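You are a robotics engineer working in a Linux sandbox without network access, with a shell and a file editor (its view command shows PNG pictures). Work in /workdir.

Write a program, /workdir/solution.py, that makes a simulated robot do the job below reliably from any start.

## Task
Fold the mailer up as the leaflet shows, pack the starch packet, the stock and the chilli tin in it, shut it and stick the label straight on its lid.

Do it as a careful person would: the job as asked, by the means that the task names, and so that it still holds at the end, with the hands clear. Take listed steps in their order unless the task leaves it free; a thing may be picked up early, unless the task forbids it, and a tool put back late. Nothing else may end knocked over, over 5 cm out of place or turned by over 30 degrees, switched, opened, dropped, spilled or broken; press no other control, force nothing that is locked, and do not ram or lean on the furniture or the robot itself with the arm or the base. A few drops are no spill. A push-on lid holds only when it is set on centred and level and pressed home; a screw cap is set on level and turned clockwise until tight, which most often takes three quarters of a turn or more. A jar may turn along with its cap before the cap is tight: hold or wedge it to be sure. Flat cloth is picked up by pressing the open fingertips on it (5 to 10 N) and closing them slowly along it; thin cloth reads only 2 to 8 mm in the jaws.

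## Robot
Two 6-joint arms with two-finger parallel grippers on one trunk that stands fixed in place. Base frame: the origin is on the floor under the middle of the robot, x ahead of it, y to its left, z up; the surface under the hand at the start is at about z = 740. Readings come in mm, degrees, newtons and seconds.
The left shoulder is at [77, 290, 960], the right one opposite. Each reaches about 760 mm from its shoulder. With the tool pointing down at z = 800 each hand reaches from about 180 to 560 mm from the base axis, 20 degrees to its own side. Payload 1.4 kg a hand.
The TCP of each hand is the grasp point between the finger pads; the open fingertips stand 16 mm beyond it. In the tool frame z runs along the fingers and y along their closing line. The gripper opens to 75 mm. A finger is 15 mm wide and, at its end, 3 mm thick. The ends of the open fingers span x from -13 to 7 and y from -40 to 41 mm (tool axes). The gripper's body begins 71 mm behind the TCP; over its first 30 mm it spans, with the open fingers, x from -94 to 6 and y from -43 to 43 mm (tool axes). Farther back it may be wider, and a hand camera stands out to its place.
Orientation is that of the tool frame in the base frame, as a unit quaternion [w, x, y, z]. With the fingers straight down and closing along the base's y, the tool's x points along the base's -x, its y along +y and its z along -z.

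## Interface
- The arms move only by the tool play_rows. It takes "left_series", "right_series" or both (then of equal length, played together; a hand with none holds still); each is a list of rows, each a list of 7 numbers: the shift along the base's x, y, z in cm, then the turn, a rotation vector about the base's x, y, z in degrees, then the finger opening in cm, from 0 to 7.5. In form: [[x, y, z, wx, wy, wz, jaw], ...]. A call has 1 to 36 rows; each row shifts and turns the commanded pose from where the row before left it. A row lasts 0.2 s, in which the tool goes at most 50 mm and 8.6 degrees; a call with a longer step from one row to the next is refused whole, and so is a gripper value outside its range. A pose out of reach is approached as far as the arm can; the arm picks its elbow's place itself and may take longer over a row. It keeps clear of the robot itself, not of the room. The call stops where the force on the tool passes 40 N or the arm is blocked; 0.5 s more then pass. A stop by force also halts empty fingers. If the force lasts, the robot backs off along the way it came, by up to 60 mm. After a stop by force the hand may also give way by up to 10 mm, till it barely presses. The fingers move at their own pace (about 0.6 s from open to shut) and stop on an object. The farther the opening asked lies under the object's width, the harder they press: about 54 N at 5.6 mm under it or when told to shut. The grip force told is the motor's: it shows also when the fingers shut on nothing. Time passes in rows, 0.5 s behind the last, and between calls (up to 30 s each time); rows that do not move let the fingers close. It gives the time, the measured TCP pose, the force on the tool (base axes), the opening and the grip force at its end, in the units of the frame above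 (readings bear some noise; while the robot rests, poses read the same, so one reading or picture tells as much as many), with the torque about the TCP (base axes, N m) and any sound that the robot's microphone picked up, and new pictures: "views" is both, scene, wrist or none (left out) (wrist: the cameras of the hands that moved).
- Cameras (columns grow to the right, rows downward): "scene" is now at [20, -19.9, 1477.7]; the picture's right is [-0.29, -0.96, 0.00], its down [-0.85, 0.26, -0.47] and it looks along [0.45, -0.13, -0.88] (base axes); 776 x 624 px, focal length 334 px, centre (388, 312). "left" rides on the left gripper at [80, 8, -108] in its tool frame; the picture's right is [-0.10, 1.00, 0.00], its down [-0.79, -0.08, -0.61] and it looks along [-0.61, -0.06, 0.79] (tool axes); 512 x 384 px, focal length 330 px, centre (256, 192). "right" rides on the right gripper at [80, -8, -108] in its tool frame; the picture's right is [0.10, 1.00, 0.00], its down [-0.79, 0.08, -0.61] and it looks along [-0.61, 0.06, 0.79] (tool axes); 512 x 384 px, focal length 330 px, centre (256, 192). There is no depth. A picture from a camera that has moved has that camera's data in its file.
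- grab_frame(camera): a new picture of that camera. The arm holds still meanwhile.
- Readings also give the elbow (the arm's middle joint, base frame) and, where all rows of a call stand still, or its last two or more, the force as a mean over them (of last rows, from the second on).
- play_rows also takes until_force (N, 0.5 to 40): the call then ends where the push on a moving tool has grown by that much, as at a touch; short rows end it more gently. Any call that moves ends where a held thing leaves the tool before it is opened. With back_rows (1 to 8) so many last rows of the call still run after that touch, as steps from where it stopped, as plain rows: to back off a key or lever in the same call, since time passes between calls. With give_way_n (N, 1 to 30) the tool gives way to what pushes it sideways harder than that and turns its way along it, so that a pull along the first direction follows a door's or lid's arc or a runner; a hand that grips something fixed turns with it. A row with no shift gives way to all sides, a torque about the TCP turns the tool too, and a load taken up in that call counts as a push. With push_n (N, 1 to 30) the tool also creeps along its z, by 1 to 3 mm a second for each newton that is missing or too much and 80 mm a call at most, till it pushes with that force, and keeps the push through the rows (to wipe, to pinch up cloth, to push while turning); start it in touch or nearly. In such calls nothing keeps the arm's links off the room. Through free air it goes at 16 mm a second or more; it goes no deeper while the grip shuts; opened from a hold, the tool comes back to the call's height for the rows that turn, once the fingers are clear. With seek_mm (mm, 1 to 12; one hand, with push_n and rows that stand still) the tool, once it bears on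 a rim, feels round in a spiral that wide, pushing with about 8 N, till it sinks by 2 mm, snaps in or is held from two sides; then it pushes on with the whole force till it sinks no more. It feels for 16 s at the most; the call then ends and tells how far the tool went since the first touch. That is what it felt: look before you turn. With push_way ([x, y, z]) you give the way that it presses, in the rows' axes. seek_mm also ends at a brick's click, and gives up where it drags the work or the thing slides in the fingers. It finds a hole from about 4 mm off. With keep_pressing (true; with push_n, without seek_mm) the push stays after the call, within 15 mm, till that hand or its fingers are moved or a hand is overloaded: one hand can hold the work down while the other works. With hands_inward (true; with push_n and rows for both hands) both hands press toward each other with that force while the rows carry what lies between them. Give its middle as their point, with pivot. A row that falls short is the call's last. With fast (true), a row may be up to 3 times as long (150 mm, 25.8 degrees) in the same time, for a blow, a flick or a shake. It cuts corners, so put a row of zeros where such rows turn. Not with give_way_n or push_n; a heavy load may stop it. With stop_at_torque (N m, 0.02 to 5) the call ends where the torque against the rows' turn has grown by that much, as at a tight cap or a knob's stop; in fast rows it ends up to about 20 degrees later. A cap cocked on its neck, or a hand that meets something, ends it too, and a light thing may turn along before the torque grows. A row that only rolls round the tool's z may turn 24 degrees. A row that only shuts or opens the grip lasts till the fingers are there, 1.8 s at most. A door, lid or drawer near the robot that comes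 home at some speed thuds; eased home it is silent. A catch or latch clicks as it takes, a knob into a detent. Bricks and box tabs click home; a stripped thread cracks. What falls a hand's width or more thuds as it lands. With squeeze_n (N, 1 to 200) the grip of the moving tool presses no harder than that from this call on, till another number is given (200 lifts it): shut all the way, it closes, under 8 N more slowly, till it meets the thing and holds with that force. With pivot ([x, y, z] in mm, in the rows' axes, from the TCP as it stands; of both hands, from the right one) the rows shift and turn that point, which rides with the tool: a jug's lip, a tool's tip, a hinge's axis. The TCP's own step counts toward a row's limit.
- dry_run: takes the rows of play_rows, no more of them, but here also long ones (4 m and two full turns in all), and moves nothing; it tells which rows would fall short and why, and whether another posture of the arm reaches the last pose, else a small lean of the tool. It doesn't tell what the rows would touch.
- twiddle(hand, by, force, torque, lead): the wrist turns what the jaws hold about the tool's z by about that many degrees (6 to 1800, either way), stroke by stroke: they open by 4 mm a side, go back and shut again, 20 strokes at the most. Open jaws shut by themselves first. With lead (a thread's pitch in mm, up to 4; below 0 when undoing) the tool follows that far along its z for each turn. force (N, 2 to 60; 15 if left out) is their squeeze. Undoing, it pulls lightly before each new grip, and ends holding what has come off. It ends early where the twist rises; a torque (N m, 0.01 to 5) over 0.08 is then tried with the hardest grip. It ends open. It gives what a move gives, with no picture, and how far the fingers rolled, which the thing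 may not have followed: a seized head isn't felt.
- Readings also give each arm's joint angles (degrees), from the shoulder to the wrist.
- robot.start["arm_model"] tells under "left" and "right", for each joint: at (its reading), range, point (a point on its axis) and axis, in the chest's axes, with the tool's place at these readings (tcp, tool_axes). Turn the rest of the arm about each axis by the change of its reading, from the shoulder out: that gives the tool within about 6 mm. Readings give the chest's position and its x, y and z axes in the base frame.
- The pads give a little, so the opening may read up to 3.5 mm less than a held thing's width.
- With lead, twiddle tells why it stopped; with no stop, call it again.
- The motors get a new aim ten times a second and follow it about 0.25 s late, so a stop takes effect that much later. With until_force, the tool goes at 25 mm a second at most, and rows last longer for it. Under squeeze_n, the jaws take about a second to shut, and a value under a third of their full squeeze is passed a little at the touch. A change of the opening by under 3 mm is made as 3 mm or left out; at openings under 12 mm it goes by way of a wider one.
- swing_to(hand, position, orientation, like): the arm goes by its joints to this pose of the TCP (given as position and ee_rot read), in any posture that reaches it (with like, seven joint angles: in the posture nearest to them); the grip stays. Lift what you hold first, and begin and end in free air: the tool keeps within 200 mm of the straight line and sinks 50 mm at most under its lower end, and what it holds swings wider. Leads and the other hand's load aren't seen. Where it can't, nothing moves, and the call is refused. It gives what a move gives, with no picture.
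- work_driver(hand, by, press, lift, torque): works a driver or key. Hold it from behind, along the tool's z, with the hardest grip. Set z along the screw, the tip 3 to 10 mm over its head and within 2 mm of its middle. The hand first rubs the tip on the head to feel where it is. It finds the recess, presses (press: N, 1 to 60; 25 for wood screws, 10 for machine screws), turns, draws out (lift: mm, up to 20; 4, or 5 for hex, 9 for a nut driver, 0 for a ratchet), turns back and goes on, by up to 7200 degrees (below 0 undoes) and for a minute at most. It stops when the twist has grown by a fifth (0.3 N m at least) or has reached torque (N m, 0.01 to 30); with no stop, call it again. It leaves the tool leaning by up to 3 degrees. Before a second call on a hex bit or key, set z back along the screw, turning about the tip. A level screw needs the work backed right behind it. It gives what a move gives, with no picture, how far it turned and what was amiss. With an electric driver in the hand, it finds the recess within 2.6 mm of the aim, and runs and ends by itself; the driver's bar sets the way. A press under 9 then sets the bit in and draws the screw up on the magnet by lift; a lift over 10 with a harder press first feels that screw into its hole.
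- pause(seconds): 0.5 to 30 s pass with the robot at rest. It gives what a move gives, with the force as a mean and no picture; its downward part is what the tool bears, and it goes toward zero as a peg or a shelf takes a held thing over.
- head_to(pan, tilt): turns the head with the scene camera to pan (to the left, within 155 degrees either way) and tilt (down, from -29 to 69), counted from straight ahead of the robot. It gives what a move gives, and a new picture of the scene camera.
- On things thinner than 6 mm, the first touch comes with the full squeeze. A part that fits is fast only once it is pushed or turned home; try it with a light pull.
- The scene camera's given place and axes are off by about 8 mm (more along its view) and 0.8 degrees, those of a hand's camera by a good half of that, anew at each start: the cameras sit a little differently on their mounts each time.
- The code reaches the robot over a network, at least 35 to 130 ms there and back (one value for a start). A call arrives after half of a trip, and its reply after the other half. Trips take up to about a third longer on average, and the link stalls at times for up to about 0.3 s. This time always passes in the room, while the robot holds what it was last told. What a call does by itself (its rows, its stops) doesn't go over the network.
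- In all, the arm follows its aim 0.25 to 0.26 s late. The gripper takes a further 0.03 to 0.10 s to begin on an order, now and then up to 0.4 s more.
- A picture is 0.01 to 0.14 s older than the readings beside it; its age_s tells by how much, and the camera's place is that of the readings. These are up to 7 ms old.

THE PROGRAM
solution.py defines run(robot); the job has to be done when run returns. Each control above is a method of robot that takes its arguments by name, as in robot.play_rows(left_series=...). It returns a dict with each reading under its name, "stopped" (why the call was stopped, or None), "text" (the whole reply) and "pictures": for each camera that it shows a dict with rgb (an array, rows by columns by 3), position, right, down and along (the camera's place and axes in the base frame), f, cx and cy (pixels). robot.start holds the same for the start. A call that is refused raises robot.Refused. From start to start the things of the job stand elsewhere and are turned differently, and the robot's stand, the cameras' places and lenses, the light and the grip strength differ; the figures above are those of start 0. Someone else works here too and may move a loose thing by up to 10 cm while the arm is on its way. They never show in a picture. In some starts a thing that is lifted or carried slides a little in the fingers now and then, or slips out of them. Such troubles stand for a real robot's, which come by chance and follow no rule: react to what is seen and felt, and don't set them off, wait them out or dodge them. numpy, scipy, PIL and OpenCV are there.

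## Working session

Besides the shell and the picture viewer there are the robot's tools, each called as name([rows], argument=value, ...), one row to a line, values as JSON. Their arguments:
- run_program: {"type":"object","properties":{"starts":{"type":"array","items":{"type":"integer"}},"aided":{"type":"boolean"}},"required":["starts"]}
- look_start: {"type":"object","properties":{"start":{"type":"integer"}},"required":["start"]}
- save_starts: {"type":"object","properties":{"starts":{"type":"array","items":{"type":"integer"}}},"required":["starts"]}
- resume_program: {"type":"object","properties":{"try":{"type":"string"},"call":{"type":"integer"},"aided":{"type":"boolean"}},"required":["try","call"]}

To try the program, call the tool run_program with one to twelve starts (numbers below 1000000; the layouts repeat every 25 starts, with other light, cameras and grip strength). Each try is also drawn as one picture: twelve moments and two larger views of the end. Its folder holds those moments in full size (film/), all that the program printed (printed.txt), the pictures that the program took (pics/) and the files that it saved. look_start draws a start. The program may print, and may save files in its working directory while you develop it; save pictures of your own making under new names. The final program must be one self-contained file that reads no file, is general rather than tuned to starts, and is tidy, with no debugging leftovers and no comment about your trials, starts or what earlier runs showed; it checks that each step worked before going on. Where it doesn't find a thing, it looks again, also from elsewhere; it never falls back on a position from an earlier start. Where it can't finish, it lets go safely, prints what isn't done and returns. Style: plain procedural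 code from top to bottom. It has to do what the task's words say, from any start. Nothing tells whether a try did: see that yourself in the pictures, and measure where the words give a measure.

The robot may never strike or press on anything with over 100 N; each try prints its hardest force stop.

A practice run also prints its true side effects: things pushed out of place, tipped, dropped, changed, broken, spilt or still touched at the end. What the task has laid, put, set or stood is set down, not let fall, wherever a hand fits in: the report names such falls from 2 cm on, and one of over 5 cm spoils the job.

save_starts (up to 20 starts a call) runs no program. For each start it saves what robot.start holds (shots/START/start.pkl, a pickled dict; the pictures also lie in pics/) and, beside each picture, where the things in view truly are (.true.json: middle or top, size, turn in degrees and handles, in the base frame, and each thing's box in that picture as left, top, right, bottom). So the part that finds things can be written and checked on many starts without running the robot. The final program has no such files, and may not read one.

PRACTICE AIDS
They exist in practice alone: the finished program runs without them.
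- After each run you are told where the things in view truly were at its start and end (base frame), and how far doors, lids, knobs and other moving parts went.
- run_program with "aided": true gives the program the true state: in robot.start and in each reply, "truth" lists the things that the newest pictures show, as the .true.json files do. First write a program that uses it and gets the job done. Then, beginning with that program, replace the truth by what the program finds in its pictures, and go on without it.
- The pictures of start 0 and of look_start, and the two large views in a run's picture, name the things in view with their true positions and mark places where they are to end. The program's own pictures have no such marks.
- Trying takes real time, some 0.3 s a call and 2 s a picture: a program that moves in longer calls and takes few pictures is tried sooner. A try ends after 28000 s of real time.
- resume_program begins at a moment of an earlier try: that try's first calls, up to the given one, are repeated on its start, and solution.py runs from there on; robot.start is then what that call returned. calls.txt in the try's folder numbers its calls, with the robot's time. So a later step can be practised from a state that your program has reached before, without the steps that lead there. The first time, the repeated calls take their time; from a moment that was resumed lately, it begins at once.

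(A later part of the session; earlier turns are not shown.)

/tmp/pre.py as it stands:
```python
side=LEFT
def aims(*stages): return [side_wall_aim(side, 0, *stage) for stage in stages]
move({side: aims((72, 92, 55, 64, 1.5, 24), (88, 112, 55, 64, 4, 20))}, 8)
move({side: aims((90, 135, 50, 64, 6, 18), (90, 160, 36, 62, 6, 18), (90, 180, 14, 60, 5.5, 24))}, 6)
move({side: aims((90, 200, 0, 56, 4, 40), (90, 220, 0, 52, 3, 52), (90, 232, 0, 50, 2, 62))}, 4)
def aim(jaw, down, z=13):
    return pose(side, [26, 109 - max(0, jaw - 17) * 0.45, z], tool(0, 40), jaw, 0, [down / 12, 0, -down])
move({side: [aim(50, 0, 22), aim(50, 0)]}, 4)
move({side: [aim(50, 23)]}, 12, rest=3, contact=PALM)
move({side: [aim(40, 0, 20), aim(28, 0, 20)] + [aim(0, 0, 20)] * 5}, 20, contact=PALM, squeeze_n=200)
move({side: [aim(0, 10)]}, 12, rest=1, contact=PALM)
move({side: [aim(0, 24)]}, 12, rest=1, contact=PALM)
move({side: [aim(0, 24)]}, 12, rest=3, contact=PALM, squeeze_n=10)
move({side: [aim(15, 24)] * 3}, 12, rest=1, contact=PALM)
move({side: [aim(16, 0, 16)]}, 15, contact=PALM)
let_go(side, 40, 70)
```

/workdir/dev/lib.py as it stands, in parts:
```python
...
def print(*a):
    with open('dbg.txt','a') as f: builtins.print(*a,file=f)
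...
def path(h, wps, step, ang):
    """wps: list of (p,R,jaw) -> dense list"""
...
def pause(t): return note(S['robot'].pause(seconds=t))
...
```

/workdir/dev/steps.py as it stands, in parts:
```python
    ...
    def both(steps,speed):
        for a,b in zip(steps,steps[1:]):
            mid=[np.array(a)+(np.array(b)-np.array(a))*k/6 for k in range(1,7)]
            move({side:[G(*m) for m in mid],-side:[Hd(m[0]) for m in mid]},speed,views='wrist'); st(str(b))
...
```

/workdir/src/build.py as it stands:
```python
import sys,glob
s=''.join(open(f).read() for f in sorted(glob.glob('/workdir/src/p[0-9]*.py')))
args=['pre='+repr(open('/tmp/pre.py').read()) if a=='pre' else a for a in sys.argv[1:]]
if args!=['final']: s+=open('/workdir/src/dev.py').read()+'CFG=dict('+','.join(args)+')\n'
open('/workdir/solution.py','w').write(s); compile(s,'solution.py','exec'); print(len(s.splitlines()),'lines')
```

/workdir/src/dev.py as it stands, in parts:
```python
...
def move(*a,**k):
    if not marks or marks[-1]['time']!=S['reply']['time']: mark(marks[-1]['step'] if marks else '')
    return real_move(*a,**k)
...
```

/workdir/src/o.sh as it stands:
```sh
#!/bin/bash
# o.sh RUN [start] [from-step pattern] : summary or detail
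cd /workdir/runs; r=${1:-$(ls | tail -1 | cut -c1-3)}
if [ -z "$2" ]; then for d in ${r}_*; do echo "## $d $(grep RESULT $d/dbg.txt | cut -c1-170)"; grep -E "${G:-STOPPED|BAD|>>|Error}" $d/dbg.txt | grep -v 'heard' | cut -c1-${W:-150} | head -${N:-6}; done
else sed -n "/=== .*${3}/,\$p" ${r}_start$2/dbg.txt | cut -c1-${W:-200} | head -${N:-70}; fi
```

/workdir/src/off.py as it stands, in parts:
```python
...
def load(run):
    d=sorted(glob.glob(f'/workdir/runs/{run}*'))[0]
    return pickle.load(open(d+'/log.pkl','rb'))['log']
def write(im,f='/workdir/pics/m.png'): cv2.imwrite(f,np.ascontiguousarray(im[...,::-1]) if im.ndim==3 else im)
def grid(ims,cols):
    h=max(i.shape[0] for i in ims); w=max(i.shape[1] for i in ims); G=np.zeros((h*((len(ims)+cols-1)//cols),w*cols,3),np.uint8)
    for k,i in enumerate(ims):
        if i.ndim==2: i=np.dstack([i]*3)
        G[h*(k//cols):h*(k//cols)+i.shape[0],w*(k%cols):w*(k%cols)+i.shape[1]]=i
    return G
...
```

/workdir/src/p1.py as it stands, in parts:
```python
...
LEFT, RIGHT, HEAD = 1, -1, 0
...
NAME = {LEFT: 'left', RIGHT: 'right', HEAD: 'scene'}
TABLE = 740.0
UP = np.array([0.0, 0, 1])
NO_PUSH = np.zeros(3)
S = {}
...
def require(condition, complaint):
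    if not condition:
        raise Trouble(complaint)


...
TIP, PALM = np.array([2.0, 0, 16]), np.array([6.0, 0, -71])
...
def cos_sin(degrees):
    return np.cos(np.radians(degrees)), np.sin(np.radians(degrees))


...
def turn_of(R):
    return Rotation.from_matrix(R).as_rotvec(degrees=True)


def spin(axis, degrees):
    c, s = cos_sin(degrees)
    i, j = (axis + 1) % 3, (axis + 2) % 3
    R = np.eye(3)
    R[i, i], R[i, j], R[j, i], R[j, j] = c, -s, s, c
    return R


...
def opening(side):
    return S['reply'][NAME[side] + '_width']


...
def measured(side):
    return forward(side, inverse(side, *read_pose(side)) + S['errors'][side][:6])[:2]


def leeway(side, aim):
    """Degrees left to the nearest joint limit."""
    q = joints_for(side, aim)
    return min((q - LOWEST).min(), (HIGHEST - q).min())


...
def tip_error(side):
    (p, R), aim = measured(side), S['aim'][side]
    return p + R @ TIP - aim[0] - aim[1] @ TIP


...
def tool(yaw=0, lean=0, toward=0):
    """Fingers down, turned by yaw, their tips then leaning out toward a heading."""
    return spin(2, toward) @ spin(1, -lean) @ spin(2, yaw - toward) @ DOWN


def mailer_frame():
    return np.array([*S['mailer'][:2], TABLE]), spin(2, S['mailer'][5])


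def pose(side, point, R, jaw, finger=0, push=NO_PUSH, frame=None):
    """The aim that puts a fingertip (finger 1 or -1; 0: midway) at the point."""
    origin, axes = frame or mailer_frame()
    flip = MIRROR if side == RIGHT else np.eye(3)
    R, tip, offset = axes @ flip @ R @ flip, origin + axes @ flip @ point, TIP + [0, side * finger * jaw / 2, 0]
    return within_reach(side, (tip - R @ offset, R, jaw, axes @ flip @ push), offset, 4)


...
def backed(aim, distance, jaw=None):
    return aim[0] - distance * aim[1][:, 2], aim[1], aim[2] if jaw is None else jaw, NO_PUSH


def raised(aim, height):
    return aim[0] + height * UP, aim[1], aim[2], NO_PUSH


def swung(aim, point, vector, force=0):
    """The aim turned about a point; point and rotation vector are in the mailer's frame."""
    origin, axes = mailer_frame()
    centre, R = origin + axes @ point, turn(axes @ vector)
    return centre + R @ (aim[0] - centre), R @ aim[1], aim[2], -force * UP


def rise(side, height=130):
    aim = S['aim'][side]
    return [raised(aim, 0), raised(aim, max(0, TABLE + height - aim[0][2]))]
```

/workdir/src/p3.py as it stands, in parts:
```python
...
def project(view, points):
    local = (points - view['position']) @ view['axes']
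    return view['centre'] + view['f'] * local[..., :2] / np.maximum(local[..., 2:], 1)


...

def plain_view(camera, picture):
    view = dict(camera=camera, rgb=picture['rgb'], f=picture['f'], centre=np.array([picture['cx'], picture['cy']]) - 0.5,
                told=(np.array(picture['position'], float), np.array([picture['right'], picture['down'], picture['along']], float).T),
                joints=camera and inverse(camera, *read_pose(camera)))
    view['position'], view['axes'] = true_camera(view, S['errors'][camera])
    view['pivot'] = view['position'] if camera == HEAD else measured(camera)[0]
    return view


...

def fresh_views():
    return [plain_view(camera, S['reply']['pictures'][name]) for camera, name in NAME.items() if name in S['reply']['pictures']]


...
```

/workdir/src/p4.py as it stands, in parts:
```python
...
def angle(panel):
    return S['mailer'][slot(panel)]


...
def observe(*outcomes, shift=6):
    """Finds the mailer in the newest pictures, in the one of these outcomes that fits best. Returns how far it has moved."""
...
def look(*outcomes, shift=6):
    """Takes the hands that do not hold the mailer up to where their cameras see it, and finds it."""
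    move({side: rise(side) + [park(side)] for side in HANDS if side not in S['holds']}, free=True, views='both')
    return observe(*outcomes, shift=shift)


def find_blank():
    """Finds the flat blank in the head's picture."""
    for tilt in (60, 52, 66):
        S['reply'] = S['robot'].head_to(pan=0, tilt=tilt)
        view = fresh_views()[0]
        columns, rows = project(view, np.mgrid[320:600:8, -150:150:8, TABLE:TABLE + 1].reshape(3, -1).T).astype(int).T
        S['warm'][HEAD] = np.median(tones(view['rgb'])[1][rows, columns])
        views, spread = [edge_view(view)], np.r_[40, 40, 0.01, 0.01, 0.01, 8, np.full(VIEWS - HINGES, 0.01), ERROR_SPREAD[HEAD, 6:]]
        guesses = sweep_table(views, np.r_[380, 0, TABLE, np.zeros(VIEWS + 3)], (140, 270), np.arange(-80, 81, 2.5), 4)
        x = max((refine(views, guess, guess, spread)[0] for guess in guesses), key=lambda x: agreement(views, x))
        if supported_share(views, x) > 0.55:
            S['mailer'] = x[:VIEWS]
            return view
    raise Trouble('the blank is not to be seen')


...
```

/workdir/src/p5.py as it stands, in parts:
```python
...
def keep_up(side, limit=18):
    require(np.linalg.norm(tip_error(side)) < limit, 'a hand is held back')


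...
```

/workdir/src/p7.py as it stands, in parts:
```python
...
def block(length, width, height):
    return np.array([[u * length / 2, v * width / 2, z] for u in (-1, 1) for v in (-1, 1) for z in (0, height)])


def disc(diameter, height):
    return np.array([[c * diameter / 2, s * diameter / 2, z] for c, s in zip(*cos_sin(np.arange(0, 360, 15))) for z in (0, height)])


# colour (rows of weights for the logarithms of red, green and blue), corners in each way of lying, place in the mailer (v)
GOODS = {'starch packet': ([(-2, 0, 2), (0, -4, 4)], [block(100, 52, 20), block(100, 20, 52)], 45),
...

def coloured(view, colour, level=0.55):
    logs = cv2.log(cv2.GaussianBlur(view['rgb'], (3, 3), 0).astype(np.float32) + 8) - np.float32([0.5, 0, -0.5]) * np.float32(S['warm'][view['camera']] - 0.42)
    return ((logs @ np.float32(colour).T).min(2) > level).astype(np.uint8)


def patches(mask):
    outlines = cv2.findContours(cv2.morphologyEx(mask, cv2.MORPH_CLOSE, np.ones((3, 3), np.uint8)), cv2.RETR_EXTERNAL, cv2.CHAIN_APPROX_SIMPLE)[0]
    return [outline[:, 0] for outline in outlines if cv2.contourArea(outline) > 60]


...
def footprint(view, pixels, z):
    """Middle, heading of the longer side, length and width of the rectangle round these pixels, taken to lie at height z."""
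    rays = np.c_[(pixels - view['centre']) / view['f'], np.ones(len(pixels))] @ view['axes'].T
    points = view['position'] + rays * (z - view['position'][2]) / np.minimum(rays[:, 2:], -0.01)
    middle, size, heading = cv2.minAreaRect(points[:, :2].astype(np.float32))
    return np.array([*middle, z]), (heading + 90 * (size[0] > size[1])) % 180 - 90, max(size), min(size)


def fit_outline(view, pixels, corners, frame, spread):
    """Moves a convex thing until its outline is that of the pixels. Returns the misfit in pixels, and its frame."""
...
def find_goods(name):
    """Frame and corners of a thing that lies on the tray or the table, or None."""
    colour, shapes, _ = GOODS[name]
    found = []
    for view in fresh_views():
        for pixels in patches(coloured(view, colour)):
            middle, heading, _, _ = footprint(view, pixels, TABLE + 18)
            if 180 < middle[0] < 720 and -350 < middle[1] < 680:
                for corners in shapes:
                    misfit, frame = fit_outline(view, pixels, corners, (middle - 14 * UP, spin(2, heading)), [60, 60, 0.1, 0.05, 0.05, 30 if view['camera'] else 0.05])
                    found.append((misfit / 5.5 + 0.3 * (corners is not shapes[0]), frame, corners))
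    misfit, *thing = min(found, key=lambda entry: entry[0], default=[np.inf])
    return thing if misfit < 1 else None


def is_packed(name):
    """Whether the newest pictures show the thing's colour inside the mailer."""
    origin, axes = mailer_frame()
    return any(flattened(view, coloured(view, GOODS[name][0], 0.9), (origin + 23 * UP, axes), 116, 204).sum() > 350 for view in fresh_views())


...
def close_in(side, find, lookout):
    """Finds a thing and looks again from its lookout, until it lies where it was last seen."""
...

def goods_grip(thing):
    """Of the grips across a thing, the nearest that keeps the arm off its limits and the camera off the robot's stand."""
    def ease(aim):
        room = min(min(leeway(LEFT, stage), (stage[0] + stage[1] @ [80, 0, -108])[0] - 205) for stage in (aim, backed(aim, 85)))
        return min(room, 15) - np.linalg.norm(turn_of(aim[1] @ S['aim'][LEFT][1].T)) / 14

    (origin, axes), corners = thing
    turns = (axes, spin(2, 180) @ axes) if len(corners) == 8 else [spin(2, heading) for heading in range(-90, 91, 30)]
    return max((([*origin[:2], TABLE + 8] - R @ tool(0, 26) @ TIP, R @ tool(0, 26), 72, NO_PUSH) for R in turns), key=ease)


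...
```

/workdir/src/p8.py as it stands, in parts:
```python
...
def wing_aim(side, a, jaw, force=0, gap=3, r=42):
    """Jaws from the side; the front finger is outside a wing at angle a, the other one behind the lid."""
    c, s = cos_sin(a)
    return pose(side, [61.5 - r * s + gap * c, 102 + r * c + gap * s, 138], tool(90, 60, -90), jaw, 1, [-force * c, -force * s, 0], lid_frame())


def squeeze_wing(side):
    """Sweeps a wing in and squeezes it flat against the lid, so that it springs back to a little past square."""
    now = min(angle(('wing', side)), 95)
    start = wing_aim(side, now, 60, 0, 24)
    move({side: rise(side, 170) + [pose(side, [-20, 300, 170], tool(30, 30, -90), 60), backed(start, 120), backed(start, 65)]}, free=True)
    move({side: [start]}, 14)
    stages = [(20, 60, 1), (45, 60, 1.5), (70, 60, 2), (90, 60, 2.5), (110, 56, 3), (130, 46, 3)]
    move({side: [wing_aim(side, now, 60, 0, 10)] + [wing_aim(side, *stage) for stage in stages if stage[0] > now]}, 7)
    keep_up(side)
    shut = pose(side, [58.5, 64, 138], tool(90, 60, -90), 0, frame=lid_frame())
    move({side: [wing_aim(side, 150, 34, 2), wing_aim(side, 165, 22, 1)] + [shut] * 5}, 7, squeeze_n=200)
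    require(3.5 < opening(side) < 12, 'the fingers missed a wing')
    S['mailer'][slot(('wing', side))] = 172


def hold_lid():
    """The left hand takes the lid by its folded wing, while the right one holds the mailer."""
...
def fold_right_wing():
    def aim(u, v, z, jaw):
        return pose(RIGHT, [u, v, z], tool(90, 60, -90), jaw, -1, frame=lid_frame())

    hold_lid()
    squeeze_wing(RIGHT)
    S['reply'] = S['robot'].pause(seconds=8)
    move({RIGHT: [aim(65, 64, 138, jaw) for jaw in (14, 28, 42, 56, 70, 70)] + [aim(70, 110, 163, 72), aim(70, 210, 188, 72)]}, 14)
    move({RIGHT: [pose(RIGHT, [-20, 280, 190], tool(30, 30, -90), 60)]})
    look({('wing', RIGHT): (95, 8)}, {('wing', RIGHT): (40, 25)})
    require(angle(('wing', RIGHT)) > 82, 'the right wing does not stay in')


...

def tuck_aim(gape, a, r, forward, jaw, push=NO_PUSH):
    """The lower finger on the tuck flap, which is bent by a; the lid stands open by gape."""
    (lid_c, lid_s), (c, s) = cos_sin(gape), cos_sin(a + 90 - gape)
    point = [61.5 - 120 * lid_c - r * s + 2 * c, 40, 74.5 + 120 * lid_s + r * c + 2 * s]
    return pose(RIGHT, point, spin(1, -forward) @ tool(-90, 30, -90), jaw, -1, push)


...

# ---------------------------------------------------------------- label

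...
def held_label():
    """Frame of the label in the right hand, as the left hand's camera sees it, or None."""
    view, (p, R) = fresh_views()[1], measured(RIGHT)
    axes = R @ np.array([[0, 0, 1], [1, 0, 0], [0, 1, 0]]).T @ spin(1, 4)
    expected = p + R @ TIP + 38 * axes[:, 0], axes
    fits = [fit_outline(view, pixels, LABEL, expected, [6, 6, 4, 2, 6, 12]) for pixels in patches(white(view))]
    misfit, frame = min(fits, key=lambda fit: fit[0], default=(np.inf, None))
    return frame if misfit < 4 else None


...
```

View /workdir/pics/m.png

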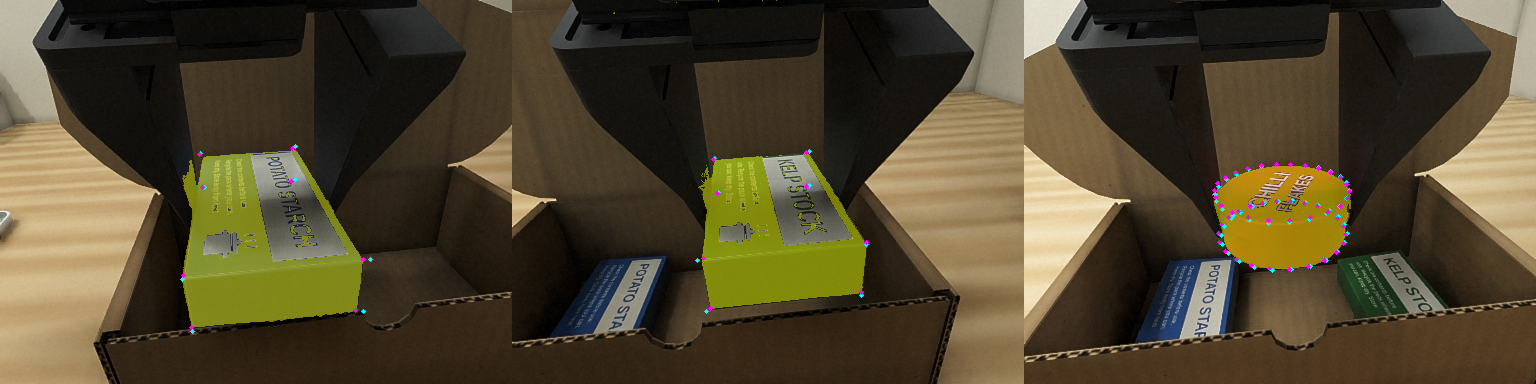

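```bash
cd /workdir && python3 - <<'E'
p='/workdir/src/p3.py'; s=open(p).read()
s=s.replace("""def fresh_views():
    return [plain_view(camera, S['reply']['pictures'][name]) for camera, name in NAME.items() if name in S['reply']['pictures']]
""","""def fresh_views():
    return [plain_view(camera) for camera, name in NAME.items() if name in S['reply']['pictures']]
""").replace("""def plain_view(camera, picture):
""","""def plain_view(camera):
    picture = S['reply']['pictures'][NAME[camera]]
""")
open(p,'w').write(s)
p='/workdir/src/p4.py'; s=open(p).read()
s=s.replace("view = fresh_views()[0]","view = plain_view(HEAD)")
open(p,'w').write(s)

p='/workdir/src/p7.py'; s=open(p).read()
a=s.index("# colour (rows"); b=s.index("def coloured")
s=s[:a]+'''# colour: rows of weights for the logarithms of red, green and blue; shapes: its corners in each way of lying; yaw and lean:
# of the hand in the mailer; v: where it is set down and slid to, so that the row of goods leaves room for the lid's wings
GOODS = {'starch packet': dict(colour=[(-2, 0, 2), (0, -4, 4)], shapes=[block(100, 52, 20), block(100, 20, 52)], yaw=0, lean=26, v=(-46, -46)),
         'stock': dict(colour=[(-3.7, 3.7, 0), (0, 3.7, -3.7)], shapes=[block(85, 50, 20), block(85, 20, 50)], yaw=0, lean=26, v=(18, 0)),
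         'chilli tin': dict(colour=[(1.25, -1.6, 0.35)], shapes=[disc(54, 20)], yaw=-90, lean=10, v=(64, 48))}


'''+s[b:]
s=s.replace("""    colour, shapes, _ = GOODS[name]
    found = []
    for view in fresh_views():
        for pixels in patches(coloured(view, colour)):""","""    shapes, found = GOODS[name]['shapes'], []
    for view in fresh_views():
        for pixels in patches(coloured(view, GOODS[name]['colour'])):""").replace("GOODS[name][0], 0.9","GOODS[name]['colour'], 0.9")
a=s.index("def goods_grip")
s=s[:a]+'''def goods_grip(thing, lean):
    """Of the grips across a thing, the nearest that keeps the arm off its limits and the camera off the robot's stand."""
    def ease(aim):
        room = min(min(leeway(LEFT, stage), (stage[0] + stage[1] @ [80, 0, -108])[0] - 205) for stage in (aim, backed(aim, 85)))
        return min(room, 15) - np.linalg.norm(turn_of(aim[1] @ S['aim'][LEFT][1].T)) / 14

    (origin, axes), corners = thing
    turns = (axes, spin(2, 180) @ axes) if len(corners) == 8 else [spin(2, heading) for heading in range(-90, 91, 30)]
    return max((([*origin[:2], TABLE + 8] - R @ tool(0, lean) @ TIP, R @ tool(0, lean), 72, NO_PUSH) for R in turns), key=ease)


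def in_hand(name, corners):
    """How far a held thing lies from its place between the fingertips, in the mailer's axes."""
    view, (p, R), axes = plain_view(LEFT), measured(LEFT), mailer_frame()[1]
    expected = p + R @ TIP - 4 * UP, axes @ spin(2, GOODS[name]['yaw'])
    fits = [fit_outline(view, pixels, corners, expected, [15, 2, 4, 3, 15, 3]) for pixels in patches(coloured(view, GOODS[name]['colour']))]
    misfit, (centre, _) = min(fits, key=lambda fit: fit[0], default=(np.inf, expected))
    return np.clip(axes.T @ (centre - expected[0]) * (misfit < 8), [-10, -12, -10], [14, 12, 2])


def pack(name):
    """The left hand sets a thing down in the mailer and slides it up to the one before."""
    yaw, lean, (first, last) = (GOODS[name][key] for key in ('yaw', 'lean', 'v'))

    def aim(u, v, z, jaw=0, push=NO_PUSH):
        return pose(LEFT, [u, v, z] - offset, tool(yaw, lean, yaw), jaw, 0, push)

    def check_grip():
        require(abs(opening(LEFT) - width) < 7, f'the {name} is not in the fingers')

    if is_packed(name):
        return
    offset = np.zeros(3)
    move({LEFT: rise(LEFT) + [pose(LEFT, [-35, 290, 150], tool(0, 15), 72)]})
    thing = close_in(LEFT, lambda: find_goods(name), lambda thing: backed(goods_grip(thing, lean), 85))
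    grip, width = goods_grip(thing, lean), np.ptp(thing[1][:, 1])
    move({LEFT: [backed(grip, 40), backed(grip, 20)]}, 15)
    move({LEFT: [grip]}, 7, rest=1)
    keep_up(LEFT, 10)
    move({LEFT: [backed(grip, 0, 0)] * 6}, squeeze_n=25)
    check_grip()
    move({LEFT: [raised(S['aim'][LEFT], 30)]}, 10)
    check_grip()
    move({LEFT: [raised(S['aim'][LEFT], 20), aim(-35, 290, 75), aim(-35, 240, 103), aim(-30, first, 103)]}, 25, free=True, views='both')
    check_grip()
    observe()
    offset = in_hand(name, thing[1])
    move({LEFT: [aim(0, first, 103), aim(0, first, 32)]}, 14)
    move({LEFT: [aim(0, first, 7)]}, 5, rest=1)
    require(tip_error(LEFT)[2] < 30, f'the {name} does not go down into the mailer')
    if first != last:
        move({LEFT: [aim(0, last, 8, 0, [0, -1, 0])]}, 4, rest=2)
    move({LEFT: [aim(0, last, 7, 0, -2 * UP)] * 2 + [aim(0, last + 2, 7, width + 7)] * 4 + [aim(0, last + 2, 50, width + 7)]}, 10)
    move({LEFT: [aim(0, last + 2, 100, width + 7), aim(-40, last / 2, 135, 60), aim(-40, 215, 160, 60)]}, 25)
    look()
    require(is_packed(name), f'the {name} is not in the mailer')
'''
open(p,'w').write(s)

p='/workdir/src/p8.py'; s=open(p).read()
s=s.replace("pause(seconds=8)","pause(seconds=2)").replace("view, (p, R) = fresh_views()[1], measured(RIGHT)","view, (p, R) = plain_view(LEFT), measured(RIGHT)")
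a=s.index("def tuck_aim"); b=s.index("# ---------------------------------------------------------------- label")
s=s[:a]+'''def gape():
    return 180 - angle('back') - angle('lid')


def tuck_aim(a, forward, jaw, force=0, gap=2, r=43):
    """The lower finger on the tuck flap, which is bent by a."""
    (lid_c, lid_s), (c, s) = cos_sin(gape()), cos_sin(a + 90 - gape())
    point = [61.5 - 120 * lid_c - r * s + gap * c, 40, 74.5 + 120 * lid_s + r * c + gap * s]
    return pose(RIGHT, point, spin(1, -forward) @ tool(-90, 30, -90), jaw, -1, [-force * c, 0, -force * s])


def corner_aim(a, r=42):
    """Jaws round the lid's front edge: one finger holds the tuck flap in, the other lies on the lid."""
    aim = tuck_aim(a, a / 2 - gape(), 2 * r * cos_sin(90 - a / 2)[1] + 3, r=r)
    return (*aim[:3], mailer_frame()[1] @ spin(1, gape() - a / 2) @ [0, 0, -2.5])


def lid_aim(gape, forward, jaw, force=0, gap=1.5):
    """The upper finger on the lid, near its front edge."""
    c, s = cos_sin(gape)
    return pose(RIGHT, [61.5 - 90 * c + gap * s, 40, 74.5 + 90 * s + gap * c], spin(1, -forward) @ tool(-90, 30, -90), jaw, 1, [-force * s, 0, -force * c])


def fold_tuck_under():
    """The left hand leans the lid forward and bears against the right one, which bends the tuck flap under it and grips both."""
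    def push(aims, speed, tuck):
        move({RIGHT: aims, LEFT: [(*leaned[:3], leaned[3] - aim[3] * [1, 1, 0]) for aim in aims]}, speed, rest=1, views='both')
        observe({'lid': (angle('lid') + 1, 4), 'tuck': (tuck, 10)}, shift=10)

    held, now = S['aim'][LEFT], min(angle('tuck'), 70)
    move({LEFT: [swung(held, [61.5, 0, 74.5], [0, -a, 0], 6) for a in np.linspace(0, gape() - 47, 6)],
          RIGHT: [pose(RIGHT, [0, 200, 280], tool(-80, 35, -90), 70)]}, 9, views='both')
    observe({'lid': (43, 5)}, shift=10)
    leaned = S['holds'][LEFT] = S['aim'][LEFT]
    move({RIGHT: [tuck_aim(now, 10, 70, 0, 65), tuck_aim(now, 10, 70, 0, 35)]}, free=True)
    move({RIGHT: [tuck_aim(now, 10, 70)]}, 8)
    push([tuck_aim(a, np.interp(a, [50, 115], [10, 20]), np.interp(a, [90, 115], [70, 58]), np.interp(a, [45, 90], [0, 5])) for a in np.arange(now, 116, 7)], 7, 103)
    push([corner_aim(a) for a in (118, 124, 130)], 5, 122)
    for a in (137, 144):
        if angle('tuck') < 121:
            push([corner_aim(a)] * 2, 5, angle('tuck') + 6)
    require(angle('tuck') > 108, 'the tuck flap does not come under the lid')


def shut_lid():
    """The right hand takes lid and tuck flap down until the flap is inside the front wall, and then presses the lid home."""
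    hold_lid()
    fold_tuck_under()
    held = S['holds'].pop(LEFT)
    move({LEFT: [backed(held, far, jaw) for far, jaw in ((0, 10), (5, 24), (20, 36), (45, 44), (100, 44))]}, 10, views='both')
    observe({'lid': (angle('lid'), 5), 'tuck': (angle('tuck'), 6), ('wing', LEFT): (104, 5)}, shift=8)
    (p, R), jaw, start = measured(RIGHT), S['aim'][RIGHT][2], gape()
    move({RIGHT: [swung((p, R, jaw), [61.5, 0, 74.5], [0, -a, 0], 2.5) for a in np.linspace(0, start - 21, 6)]}, 5, rest=1)
    move({RIGHT: [lid_aim(20, 28, 50, 2), lid_aim(19, 10, 64, 2), lid_aim(18, 0, 72, 2)]}, 6, views='both')
    observe({'lid': (71, 6), 'tuck': (100, 4), ('wing', LEFT): (104, 3)}, {'lid': (62, 10), 'tuck': (65, 12), ('wing', LEFT): (104, 3)}, shift=8)
    require(angle('tuck') > 88, 'the tuck flap misses the mailer')
    move({RIGHT: [lid_aim(8, -5, 72, 3), lid_aim(0, -8, 72, 5)] + [lid_aim(0, -8, 72, 12)] * 8 + [lid_aim(0, -8, 72)]}, 4)
    move({RIGHT: [lid_aim(0, -8, 72, 0, 60)]}, 15)
    look({'lid': (90, 3), 'tuck': (90, 2)}, {'lid': (75, 8), 'tuck': (99, 3)})
    require(angle('lid') > 85, 'the lid does not stay shut')


'''+s[b:]
open(p,'w').write(s)
E
python3 src/build.py "first='pack the starch packet'" "pics=('stick_label','take_label')"
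```

```text
1594 lines
```

resume_program(try="066_start7", call=175, aided=true)

```text
start 7: the program ran to its end; ended at 608 s after 53 calls; force stops 0; side effects: kit box right side is still touched; kit box right inner is still touched; kit box lid is still touched; kit box flap is still touched; kit box left dust is still touched; picture: runs/075_start7/film.png
truly, at the start (base frame, mm): mailer middle [407.0, 20.0, 741.0], turned -102.0 degrees; starch packet middle [406.0, 382.0, 754.0], turned -80.0 degrees; mailer inside top [410.0, 19.0, 743.0], turned -102.0 degrees; stock middle [495.0, 393.0, 754.0], turned -80.0 degrees; chilli tin middle [316.0, 370.0, 754.0], turned -83.0 degrees; label middle [415.0, -372.0, 815.0], turned -76.0 degrees; mailer left front ear middle [341.0, 175.0, 741.0], turned to -0.0 degrees (shut 90.0, open 0.0); label feeder middle [450.0, -363.0, 777.0], turned -76.0 degrees; mailer left wall top middle [447.0, 205.0, 741.0], turned to 0.0 degrees (shut 90.0, open 0.0); mailer left inner wall middle [455.0, 244.0, 741.0], turned to 0.0 degrees (shut 90.0, open 0.0); mailer left outer wall middle [439.0, 166.0, 741.0], turned to 0.0 degrees (shut 90.0, open 0.0); white goods tray middle [403.0, 381.0, 747.0], turned -83.0 degrees; mailer right inner wall middle [358.0, -204.0, 741.0], turned to 0.0 degrees (shut 90.0, open 0.0); mailer front wall middle [311.0, 41.0, 741.0], turned to 0.0 degrees (shut 90.0, open 0.0); mailer right wall top middle [366.0, -166.0, 741.0], turned to 0.0 degrees (shut 90.0, open 0.0); mailer left back ear middle [530.0, 134.0, 741.0], turned to 0.0 degrees (shut 90.0, open 0.0)
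truly, at the end (base frame, mm): mailer middle [373.0, 8.0, 741.0], turned -87.0 degrees; starch packet middle [375.0, -54.0, 753.0], turned -175.0 degrees; mailer inside top [377.0, 8.0, 743.0], turned -87.0 degrees; stock middle [372.0, -3.0, 753.0], turned -175.0 degrees; chilli tin middle [363.0, 49.0, 753.0], turned -108.0 degrees; label middle [415.0, -372.0, 815.0], turned -76.0 degrees; mailer right inner wall middle [379.0, -98.0, 778.0], turned to 89.4 degrees (shut 90.0, open 0.0); mailer right outer wall middle [379.0, -105.0, 778.0], turned to 90.1 degrees (shut 90.0, open 0.0); mailer right wall top middle [379.0, -101.0, 814.0], turned to 91.0 degrees (shut 90.0, open 0.0); mailer right front ear middle [345.0, -104.0, 777.0], turned to 89.7 degrees (shut 90.0, open 0.0); mailer left lid wing middle [416.0, 138.0, 874.0], turned to 20.6 degrees (shut 90.0, open 0.0); mailer lid middle [432.0, 11.0, 874.0], turned to -0.2 degrees (shut 90.0, open 0.0); mailer right lid wing middle [439.0, -118.0, 875.0], turned to 0.0 degrees (shut 90.0, open 0.0); mailer left wall top middle [367.0, 118.0, 815.0], turned to 86.8 degrees (shut 90.0, open 0.0); mailer front wall middle [311.0, 5.0, 778.0], turned to 89.3 degrees (shut 90.0, open 0.0); mailer tuck flap middle [432.0, 11.0, 967.0], turned to -1.7 degrees (shut 90.0, open 0.0)
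truly, parts that move: mailer left front ear turns from 90 (shut) to 0 (open) degrees: -0 at the start, -0 to 89.5 on the way, 89.5 at the end; mailer left wall top turns from 90 (shut) to 0 (open) degrees: 0 at the start, 0 to 87.2 on the way, 86.8 at the end; mailer left inner wall turns from 90 (shut) to 0 (open) degrees: 0 at the start, 0 to 92.3 on the way, 92.3 at the end; mailer left outer wall turns from 90 (shut) to 0 (open) degrees: 0 at the start, 0 to 89.6 on the way, 89.6 at the end; mailer right inner wall turns from 90 (shut) to 0 (open) degrees: 0 at the start, 0 to 90.4 on the way, 89.4 at the end; mailer front wall turns from 90 (shut) to 0 (open) degrees: 0 at the start, 0 to 89.3 on the way, 89.3 at the end; mailer right wall top turns from 90 (shut) to 0 (open) degrees: 0 at the start, 0 to 91 on the way, 91 at the end; mailer left back ear turns from 90 (shut) to 0 (open) degrees: 0 at the start, 0 to 89.6 on the way, 89.5 at the end
FAILED fold the wings: Trouble('a hand is held back')
```

```bash
cd /workdir && N=170 W=170 src/o.sh 075 7 "pack the starch" | grep -E "===|sta\[|sto\[|chi\[|STOP|RESULT|shut|tuck|see|BAD|W=|label|turn|drag" | cut -c1-165
```

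```text
=== pack the starch packet: call 175 t=460.4
#176 pack:1191 L[-36 291 150]e[1 1 0]F[2 -1 0]w72 R[-51 -216 181]e[-1 2 1]F[3 1 0]w50 M[0 0 0] FW=89 BW=90 LID=-7 LFE=90 LBE=90 LO=90 LT=87 LI=92 RFE=90 RBE=90 RO=90
#177 close_in/seek:1137 L[-142 500 240]e[-1 2 0]F[-3 -3 -2]w72 M[0 0 0]
#182 pack:1199 L[32 370 37]e[-2 0 -1]F[1 0 -2]w52 M[0 0 0] sta[34 368 42 9 0]
#183 pack:1201 L[-34 -45 101]e[-4 1 -2]F[-2 4 -1]w52 M[0 0 0] sta[-35 -45 105 -90 1]
   see q=0.63 at [370.   1.  -0.] err[-0.3 -2.   0. ]  0.8s
#184 pack:1205 L[-2 -47 35]e[0 1 0]F[-1 0 1]w52 M[0 2 0] sta[-4 -48 39 -90 1]
#185 pack:1206 L[-1 -47 11]e[2 2 1]F[0 -1 1]w52 M[0 2 0] sta[-3 -47 14 -90 1]
   see q=0.77 at [371.   3.   0.] err[0.5 0.1 0.3] LT+6 1.2s
=== pack the stock: call 188 t=496.6
#190 close_in/seek:1137 L[-142 497 238]e[-1 -1 -2]F[-2 -2 -3]w72 M[-1 0 0]
#192 close_in/seek:1137 L[-141 496 237]e[1 -1 -3]F[-1 -2 -2]w72 M[-1 0 0]
#197 pack:1199 L[121 381 36]e[-2 1 -2]F[0 0 -3]w50 M[-1 0 0] sto[124 378 43 9 0]
#198 pack:1201 L[-32 18 100]e[-2 1 -3]F[-2 3 -1]w50 M[-1 0 0] sto[-33 19 107 -89 1]
   see q=0.74 at [372.   3.   0.] err[1.7 0.8 0.5]  0.7s
#199 pack:1205 L[-1 20 34]e[0 1 2]F[-1 0 0]w50 M[-2 -1 0] sto[-3 18 41 -89 1]
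#200 pack:1206 L[0 20 10]e[0 2 2]F[-1 0 2]w50 M[-2 -1 0] sto[-2 19 17 -89 1]
#201 pack:1209 L[2 -3 14]e[2 -4 5]F[0 2 1]w50 M[-2 -1 0] sta[-2 -58 13 -89 0] sto[2 -3 20 -89 1]
#202 pack:1210 L[2 3 53]e[2 0 2]F[1 -1 -3]w57 M[-2 -1 0] sta[-1 -61 13 -89 0] sto[-2 1 13 -89 0]
   see q=0.73 at [371.   3.   0.] err[0.3 0.  0.3] LT+6 1.2s
=== pack the chilli tin: call 204 t=545.0
#206 close_in/seek:1137 L[-141 501 239]e[0 3 -1]F[-1 0 -1]w72 M[0 0 0]
#211 pack:1199 L[-56 356 38]e[1 -2 0]F[1 1 -2]w52 M[0 0 0] chi[-55 357 45 6 0]
#212 pack:1201 L[-30 63 102]e[0 -1 -1]F[-4 3 0]w52 M[0 0 0] chi[-32 66 109 -24 1]
   see q=0.59 at [371.  -2.   0.] err[ 0.5 -4.4  0.5] LT+6 0.8s
#213 pack:1205 L[0 59 33]e[0 1 0]F[0 1 1]w52 M[-1 4 0] chi[-1 60 40 -24 1]
#214 pack:1206 L[0 58 9]e[0 1 1]F[0 0 1]w52 M[-1 4 0] LID=-11 chi[-1 60 15 -24 1]
#215 pack:1209 L[-6 38 10]e[1 -3 1]F[-1 2 0]w52 M[5 5 -2] sta[-2 -61 13 -89 0] sto[-2 -10 13 -89 0] chi[-6 41 16 -22 1]
#216 pack:1210 L[-6 45 51]e[0 2 0]F[1 -1 -3]w61 R[-40 -217 181]e[4 1 1]F[-1 0 -1]w50 M[4 5 -2] LID=-8 chi[-7 43 13 -21 0]
   see q=0.72 at [377.   3.  -2.] err[ 0.8 -0.7  0.3] LT+7 1.2s
=== fold the wings: call 218 t=581.6
#222 hold_lid/carry:759 L[-55 212 180]e[1 1 0]F[0 -1 0]w49 R[-9 -111 39]e[1 0 -1]F[1 2 1]w8.8 M[-5 -2 1] sta[-1 -61 13 -88 0] sto[-1 -10 13 -88 0] chi[-7 42 13 -21 0
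   see q=0.72 at [373.  -0.  -0.] err[ 1.2 -0.7  1. ]  0.7s
#227 hold_lid/squeeze_wing:1231 L[88 83 144]e[17 6 5]F[5 4 -1]w46 M[-7 -2 2] LID=-0 LT=87 LW=21 RO=90 RT=91 RI=89 sta[-1 -62 13 -88 0] sto[-2 -11 13 -88 0] chi[-8 41
RESULT FAILED fold the wings: Trouble('a hand is held back')
```

```bash
cd /workdir && N=170 W=170 src/o.sh 075 7 "fold the wings" | cut -c1-130; python3 src/m.py 075_start7 191,212,218,224,228 lrs 5 0.65
```

```text
=== fold the wings: call 218 t=581.6
#219 hold_lid/hold_side_wall:979 R[-6 -111 112]e[3 -1 2]F[1 0 3]w44 M[-1 1 0]
#220 hold_lid/hold_side_wall:980 R[-10 -110 39]e[-1 0 -1]F[-2 -1 1]w8.8 M[-1 0 0] RI=90
#221 hold_side_wall/hold:708 R[-11 -110 37]e[-3 0 -3]F[3 1 14]w8.8 M[-1 0 0]
#222 hold_lid/carry:759 L[-55 212 180]e[1 1 0]F[0 -1 0]w49 R[-9 -111 39]e[1 0 -1]F[1 2 1]w8.8 M[-5 -2 1] sta[-1 -61 13 -88 0] sto[
#223 hold_lid/hold:708 R[-11 -111 37]e[-1 -1 -3]F[-1 1 13]w8.8 M[2 1 -1]
#224 hold_lid/look:630 L[-56 213 180]e[0 0 0]F[2 0 0]w49 M[2 1 -1]
   see q=0.72 at [373.  -0.  -0.] err[ 1.2 -0.7  1. ]  0.7s
#225 hold_lid/squeeze_wing:1228 L[127 198 162]e[-3 -2 0]F[-1 0 1]w61 M[-1 1 -1]
#226 hold_lid/squeeze_wing:1229 L[127 144 128]e[1 0 -1]F[4 2 -2]w61 M[-1 1 -1]
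#227 hold_lid/squeeze_wing:1231 L[88 83 144]e[17 6 5]F[5 4 -1]w46 M[-7 -2 2] LID=-0 LT=87 LW=21 RO=90 RT=91 RI=89 sta[-1 -62 13 -8

#228 <module>:74 L[88 83 143]e[17 6 5]F[4 4 -1]w46 R[-11 -111 36]e[-2 -4 -4]F[0 0 14]w8.8 M[-7 -2 2]
RESULT FAILED fold the wings: Trouble('a hand is held back')
```

View /workdir/pics/m.png

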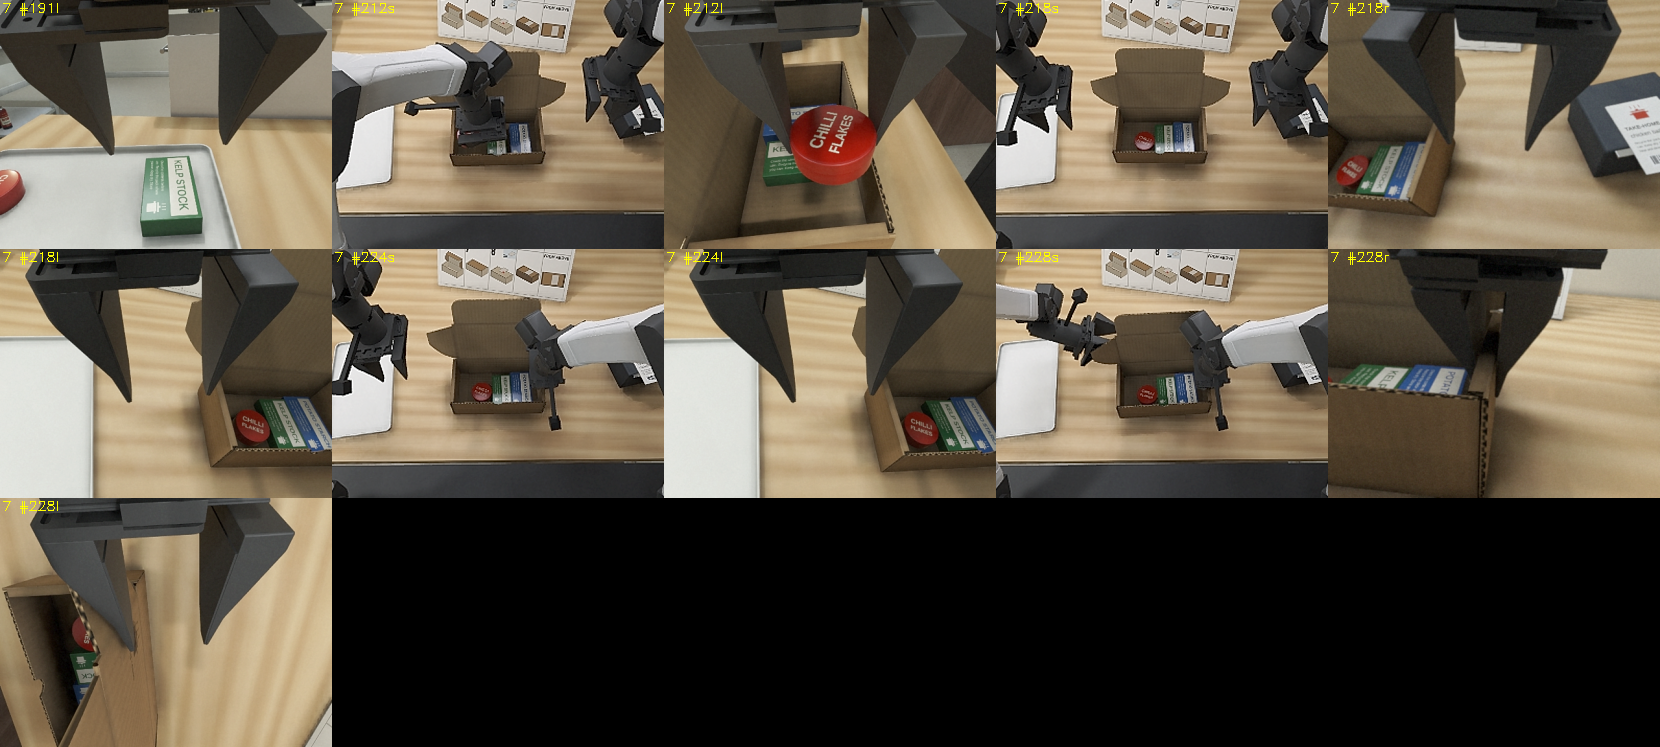

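```bash
cd /workdir && cat > /tmp/g3.py <<'E'
import sys; sys.path.insert(0,'/workdir/src')
from off import *
run,name=sys.argv[1:3]; D=pickle.load(open(f'/workdir/runs/{run}/log.pkl','rb')); S.update(D['S']); ims=[]
for l in D['log']:
    if str(l['n']) in sys.argv[3].split(','):
        S['reply']=l['r']; S['aim']=l['aim']; colour,shapes=GOODS[name]['colour'],GOODS[name]['shapes']
        for view in fresh_views():
            m=coloured(view,colour); im=view['rgb'].copy(); im[m>0]=im[m>0]//2+[120,120,0]
            for pixels in patches(m):
                middle,heading,a,b=footprint(view,pixels,TABLE+18)
                if not (180 < middle[0] < 720 and -350 < middle[1] < 680): continue
                for c in shapes:
                    mis,fr=fit_outline(view,pixels,c,(middle-14*UP,spin(2,heading)),[60,60,.1,.05,.05,30 if view['camera'] else .05]); print(l['n'],view['camera'],round(mis,1),fr[0],round(turn_of(fr[1])[2]))
                    if mis<9 and c is shapes[0]:
                        for q in project(view,fr[0]+c@fr[1].T): cv2.circle(im,tuple(q.round().astype(int)),1,(255,0,255),-1)
            ims.append(im[::-1,::-1] if view['camera'] else im[150:534,130:642])
write(grid(ims,3))
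E
python3 /tmp/g3.py 075_start7 stock 190,191,192,193
```

```text
190 1 5.6 [490.7 385.9 744. ] 110
190 1 6.6 [472.4 393.8 744. ] 107
190 0 1.9 [491.1 380.9 744. ] -78
190 0 2.0 [478.2 370.2 744. ] -78
191 1 21.6 [477.  443.3 744. ] -85
191 1 21.2 [475.8 431.6 744. ] -84
191 1 7.2 [493.7 382.3 744. ] -81
191 1 16.5 [505. 368. 744.] -103
192 1 5.5 [493.1 387.  744. ] 110
192 1 6.5 [475.1 394.2 744. ] 107
192 0 1.9 [491.4 380.8 744. ] -80
192 0 2.1 [478.7 370.5 744. ] -80
193 1 1.9 [494.4 382.2 744. ] -81
193 1 13.7 [495.3 369.  744. ] -84
```

View /workdir/pics/m.png

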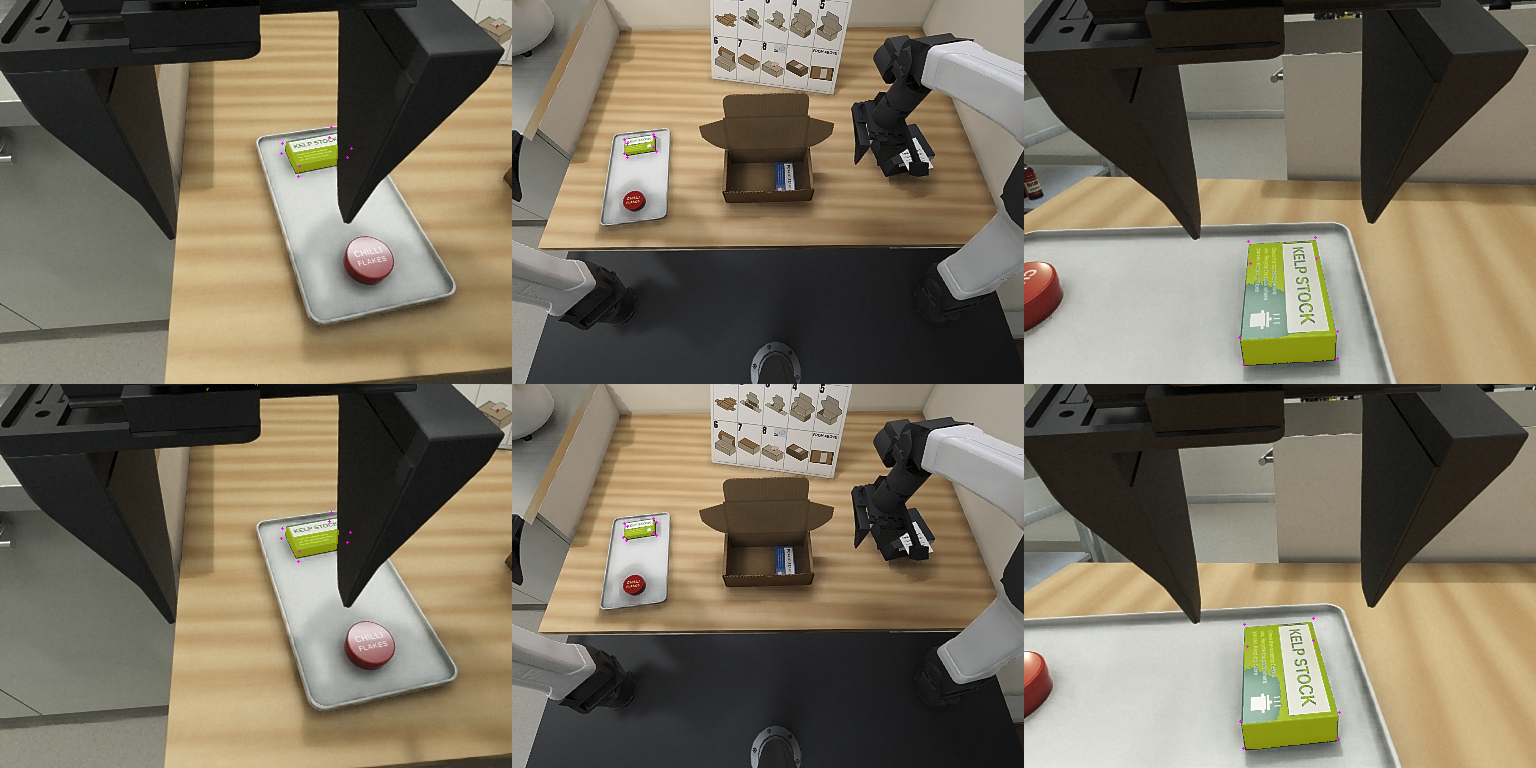

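```bash
cd /workdir && python3 - <<'E'
p='/workdir/src/p7.py'; s=open(p).read()
s=s.replace("""    return ((logs @ np.float32(colour).T).min(2) > level).astype(np.uint8)
""","""    mask = cv2.morphologyEx(((logs @ np.float32(colour).T).min(2) > level).astype(np.uint8), cv2.MORPH_OPEN, np.ones((2, 2), np.uint8))
    return cv2.morphologyEx(mask, cv2.MORPH_CLOSE, np.ones((41, 41) if view['camera'] else (7, 7), np.uint8))  # bridges print and glare
""").replace("cv2.MORPH_OPEN, np.ones((2, 2), np.uint8))","cv2.MORPH_OPEN, np.ones((3, 3) if view['camera'] else (1, 1), np.uint8))")
s=s.replace("v=(18, 0)","v=(19, 3)").replace("v=(64, 48)","v=(65, 50)")
open(p,'w').write(s)
p='/workdir/src/p8.py'; s=open(p).read()
s=s.replace("""    move({side: [start]}, 14)
    stages = [(20, 60, 1), (45, 60, 1.5), (70, 60, 2), (90, 60, 2.5), (110, 56, 3), (130, 46, 3)]
    move({side: [wing_aim(side, now, 60, 0, 10)] + [wing_aim(side, *stage) for stage in stages if stage[0] > now]}, 7)
""","""    move({side: [start, wing_aim(side, now, 60, 0, 10)]}, 12)
    if now < 20:  # a new crease is stiff at first; the finger pushes straight, lest it slide to the crease
        move({side: [wing_aim(side, 5, 60, 2, r=46), (*wing_aim(side, 25, 60, r=47)[:3], wing_aim(side, 0, 60, 5.5)[3])]}, 5, rest=3)
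    stages = [(48, 60, 3), (70, 60, 2.5), (90, 60, 2.5), (110, 56, 3), (130, 46, 3)]
    move({side: [wing_aim(side, *stage) for stage in stages if stage[0] > now]}, 7)
""")
open(p,'w').write(s)
E
python3 /tmp/g3.py 075_start7 stock 190,191,193 | sort -k3 -n | head -5; python3 src/build.py "first='fold the wings'" "pics=('stick_label','take_label','squeeze_wing')"
```

```text
190 0 1.9 [491.1 380.9 744. ] -78
190 0 2.0 [478.2 370.2 744. ] -78
191 1 3.0 [493.  376.9 744. ] -82
193 1 3.0 [493.8 376.3 744. ] -81
190 1 5.7 [490.6 385.8 744. ] 110
1597 lines
```

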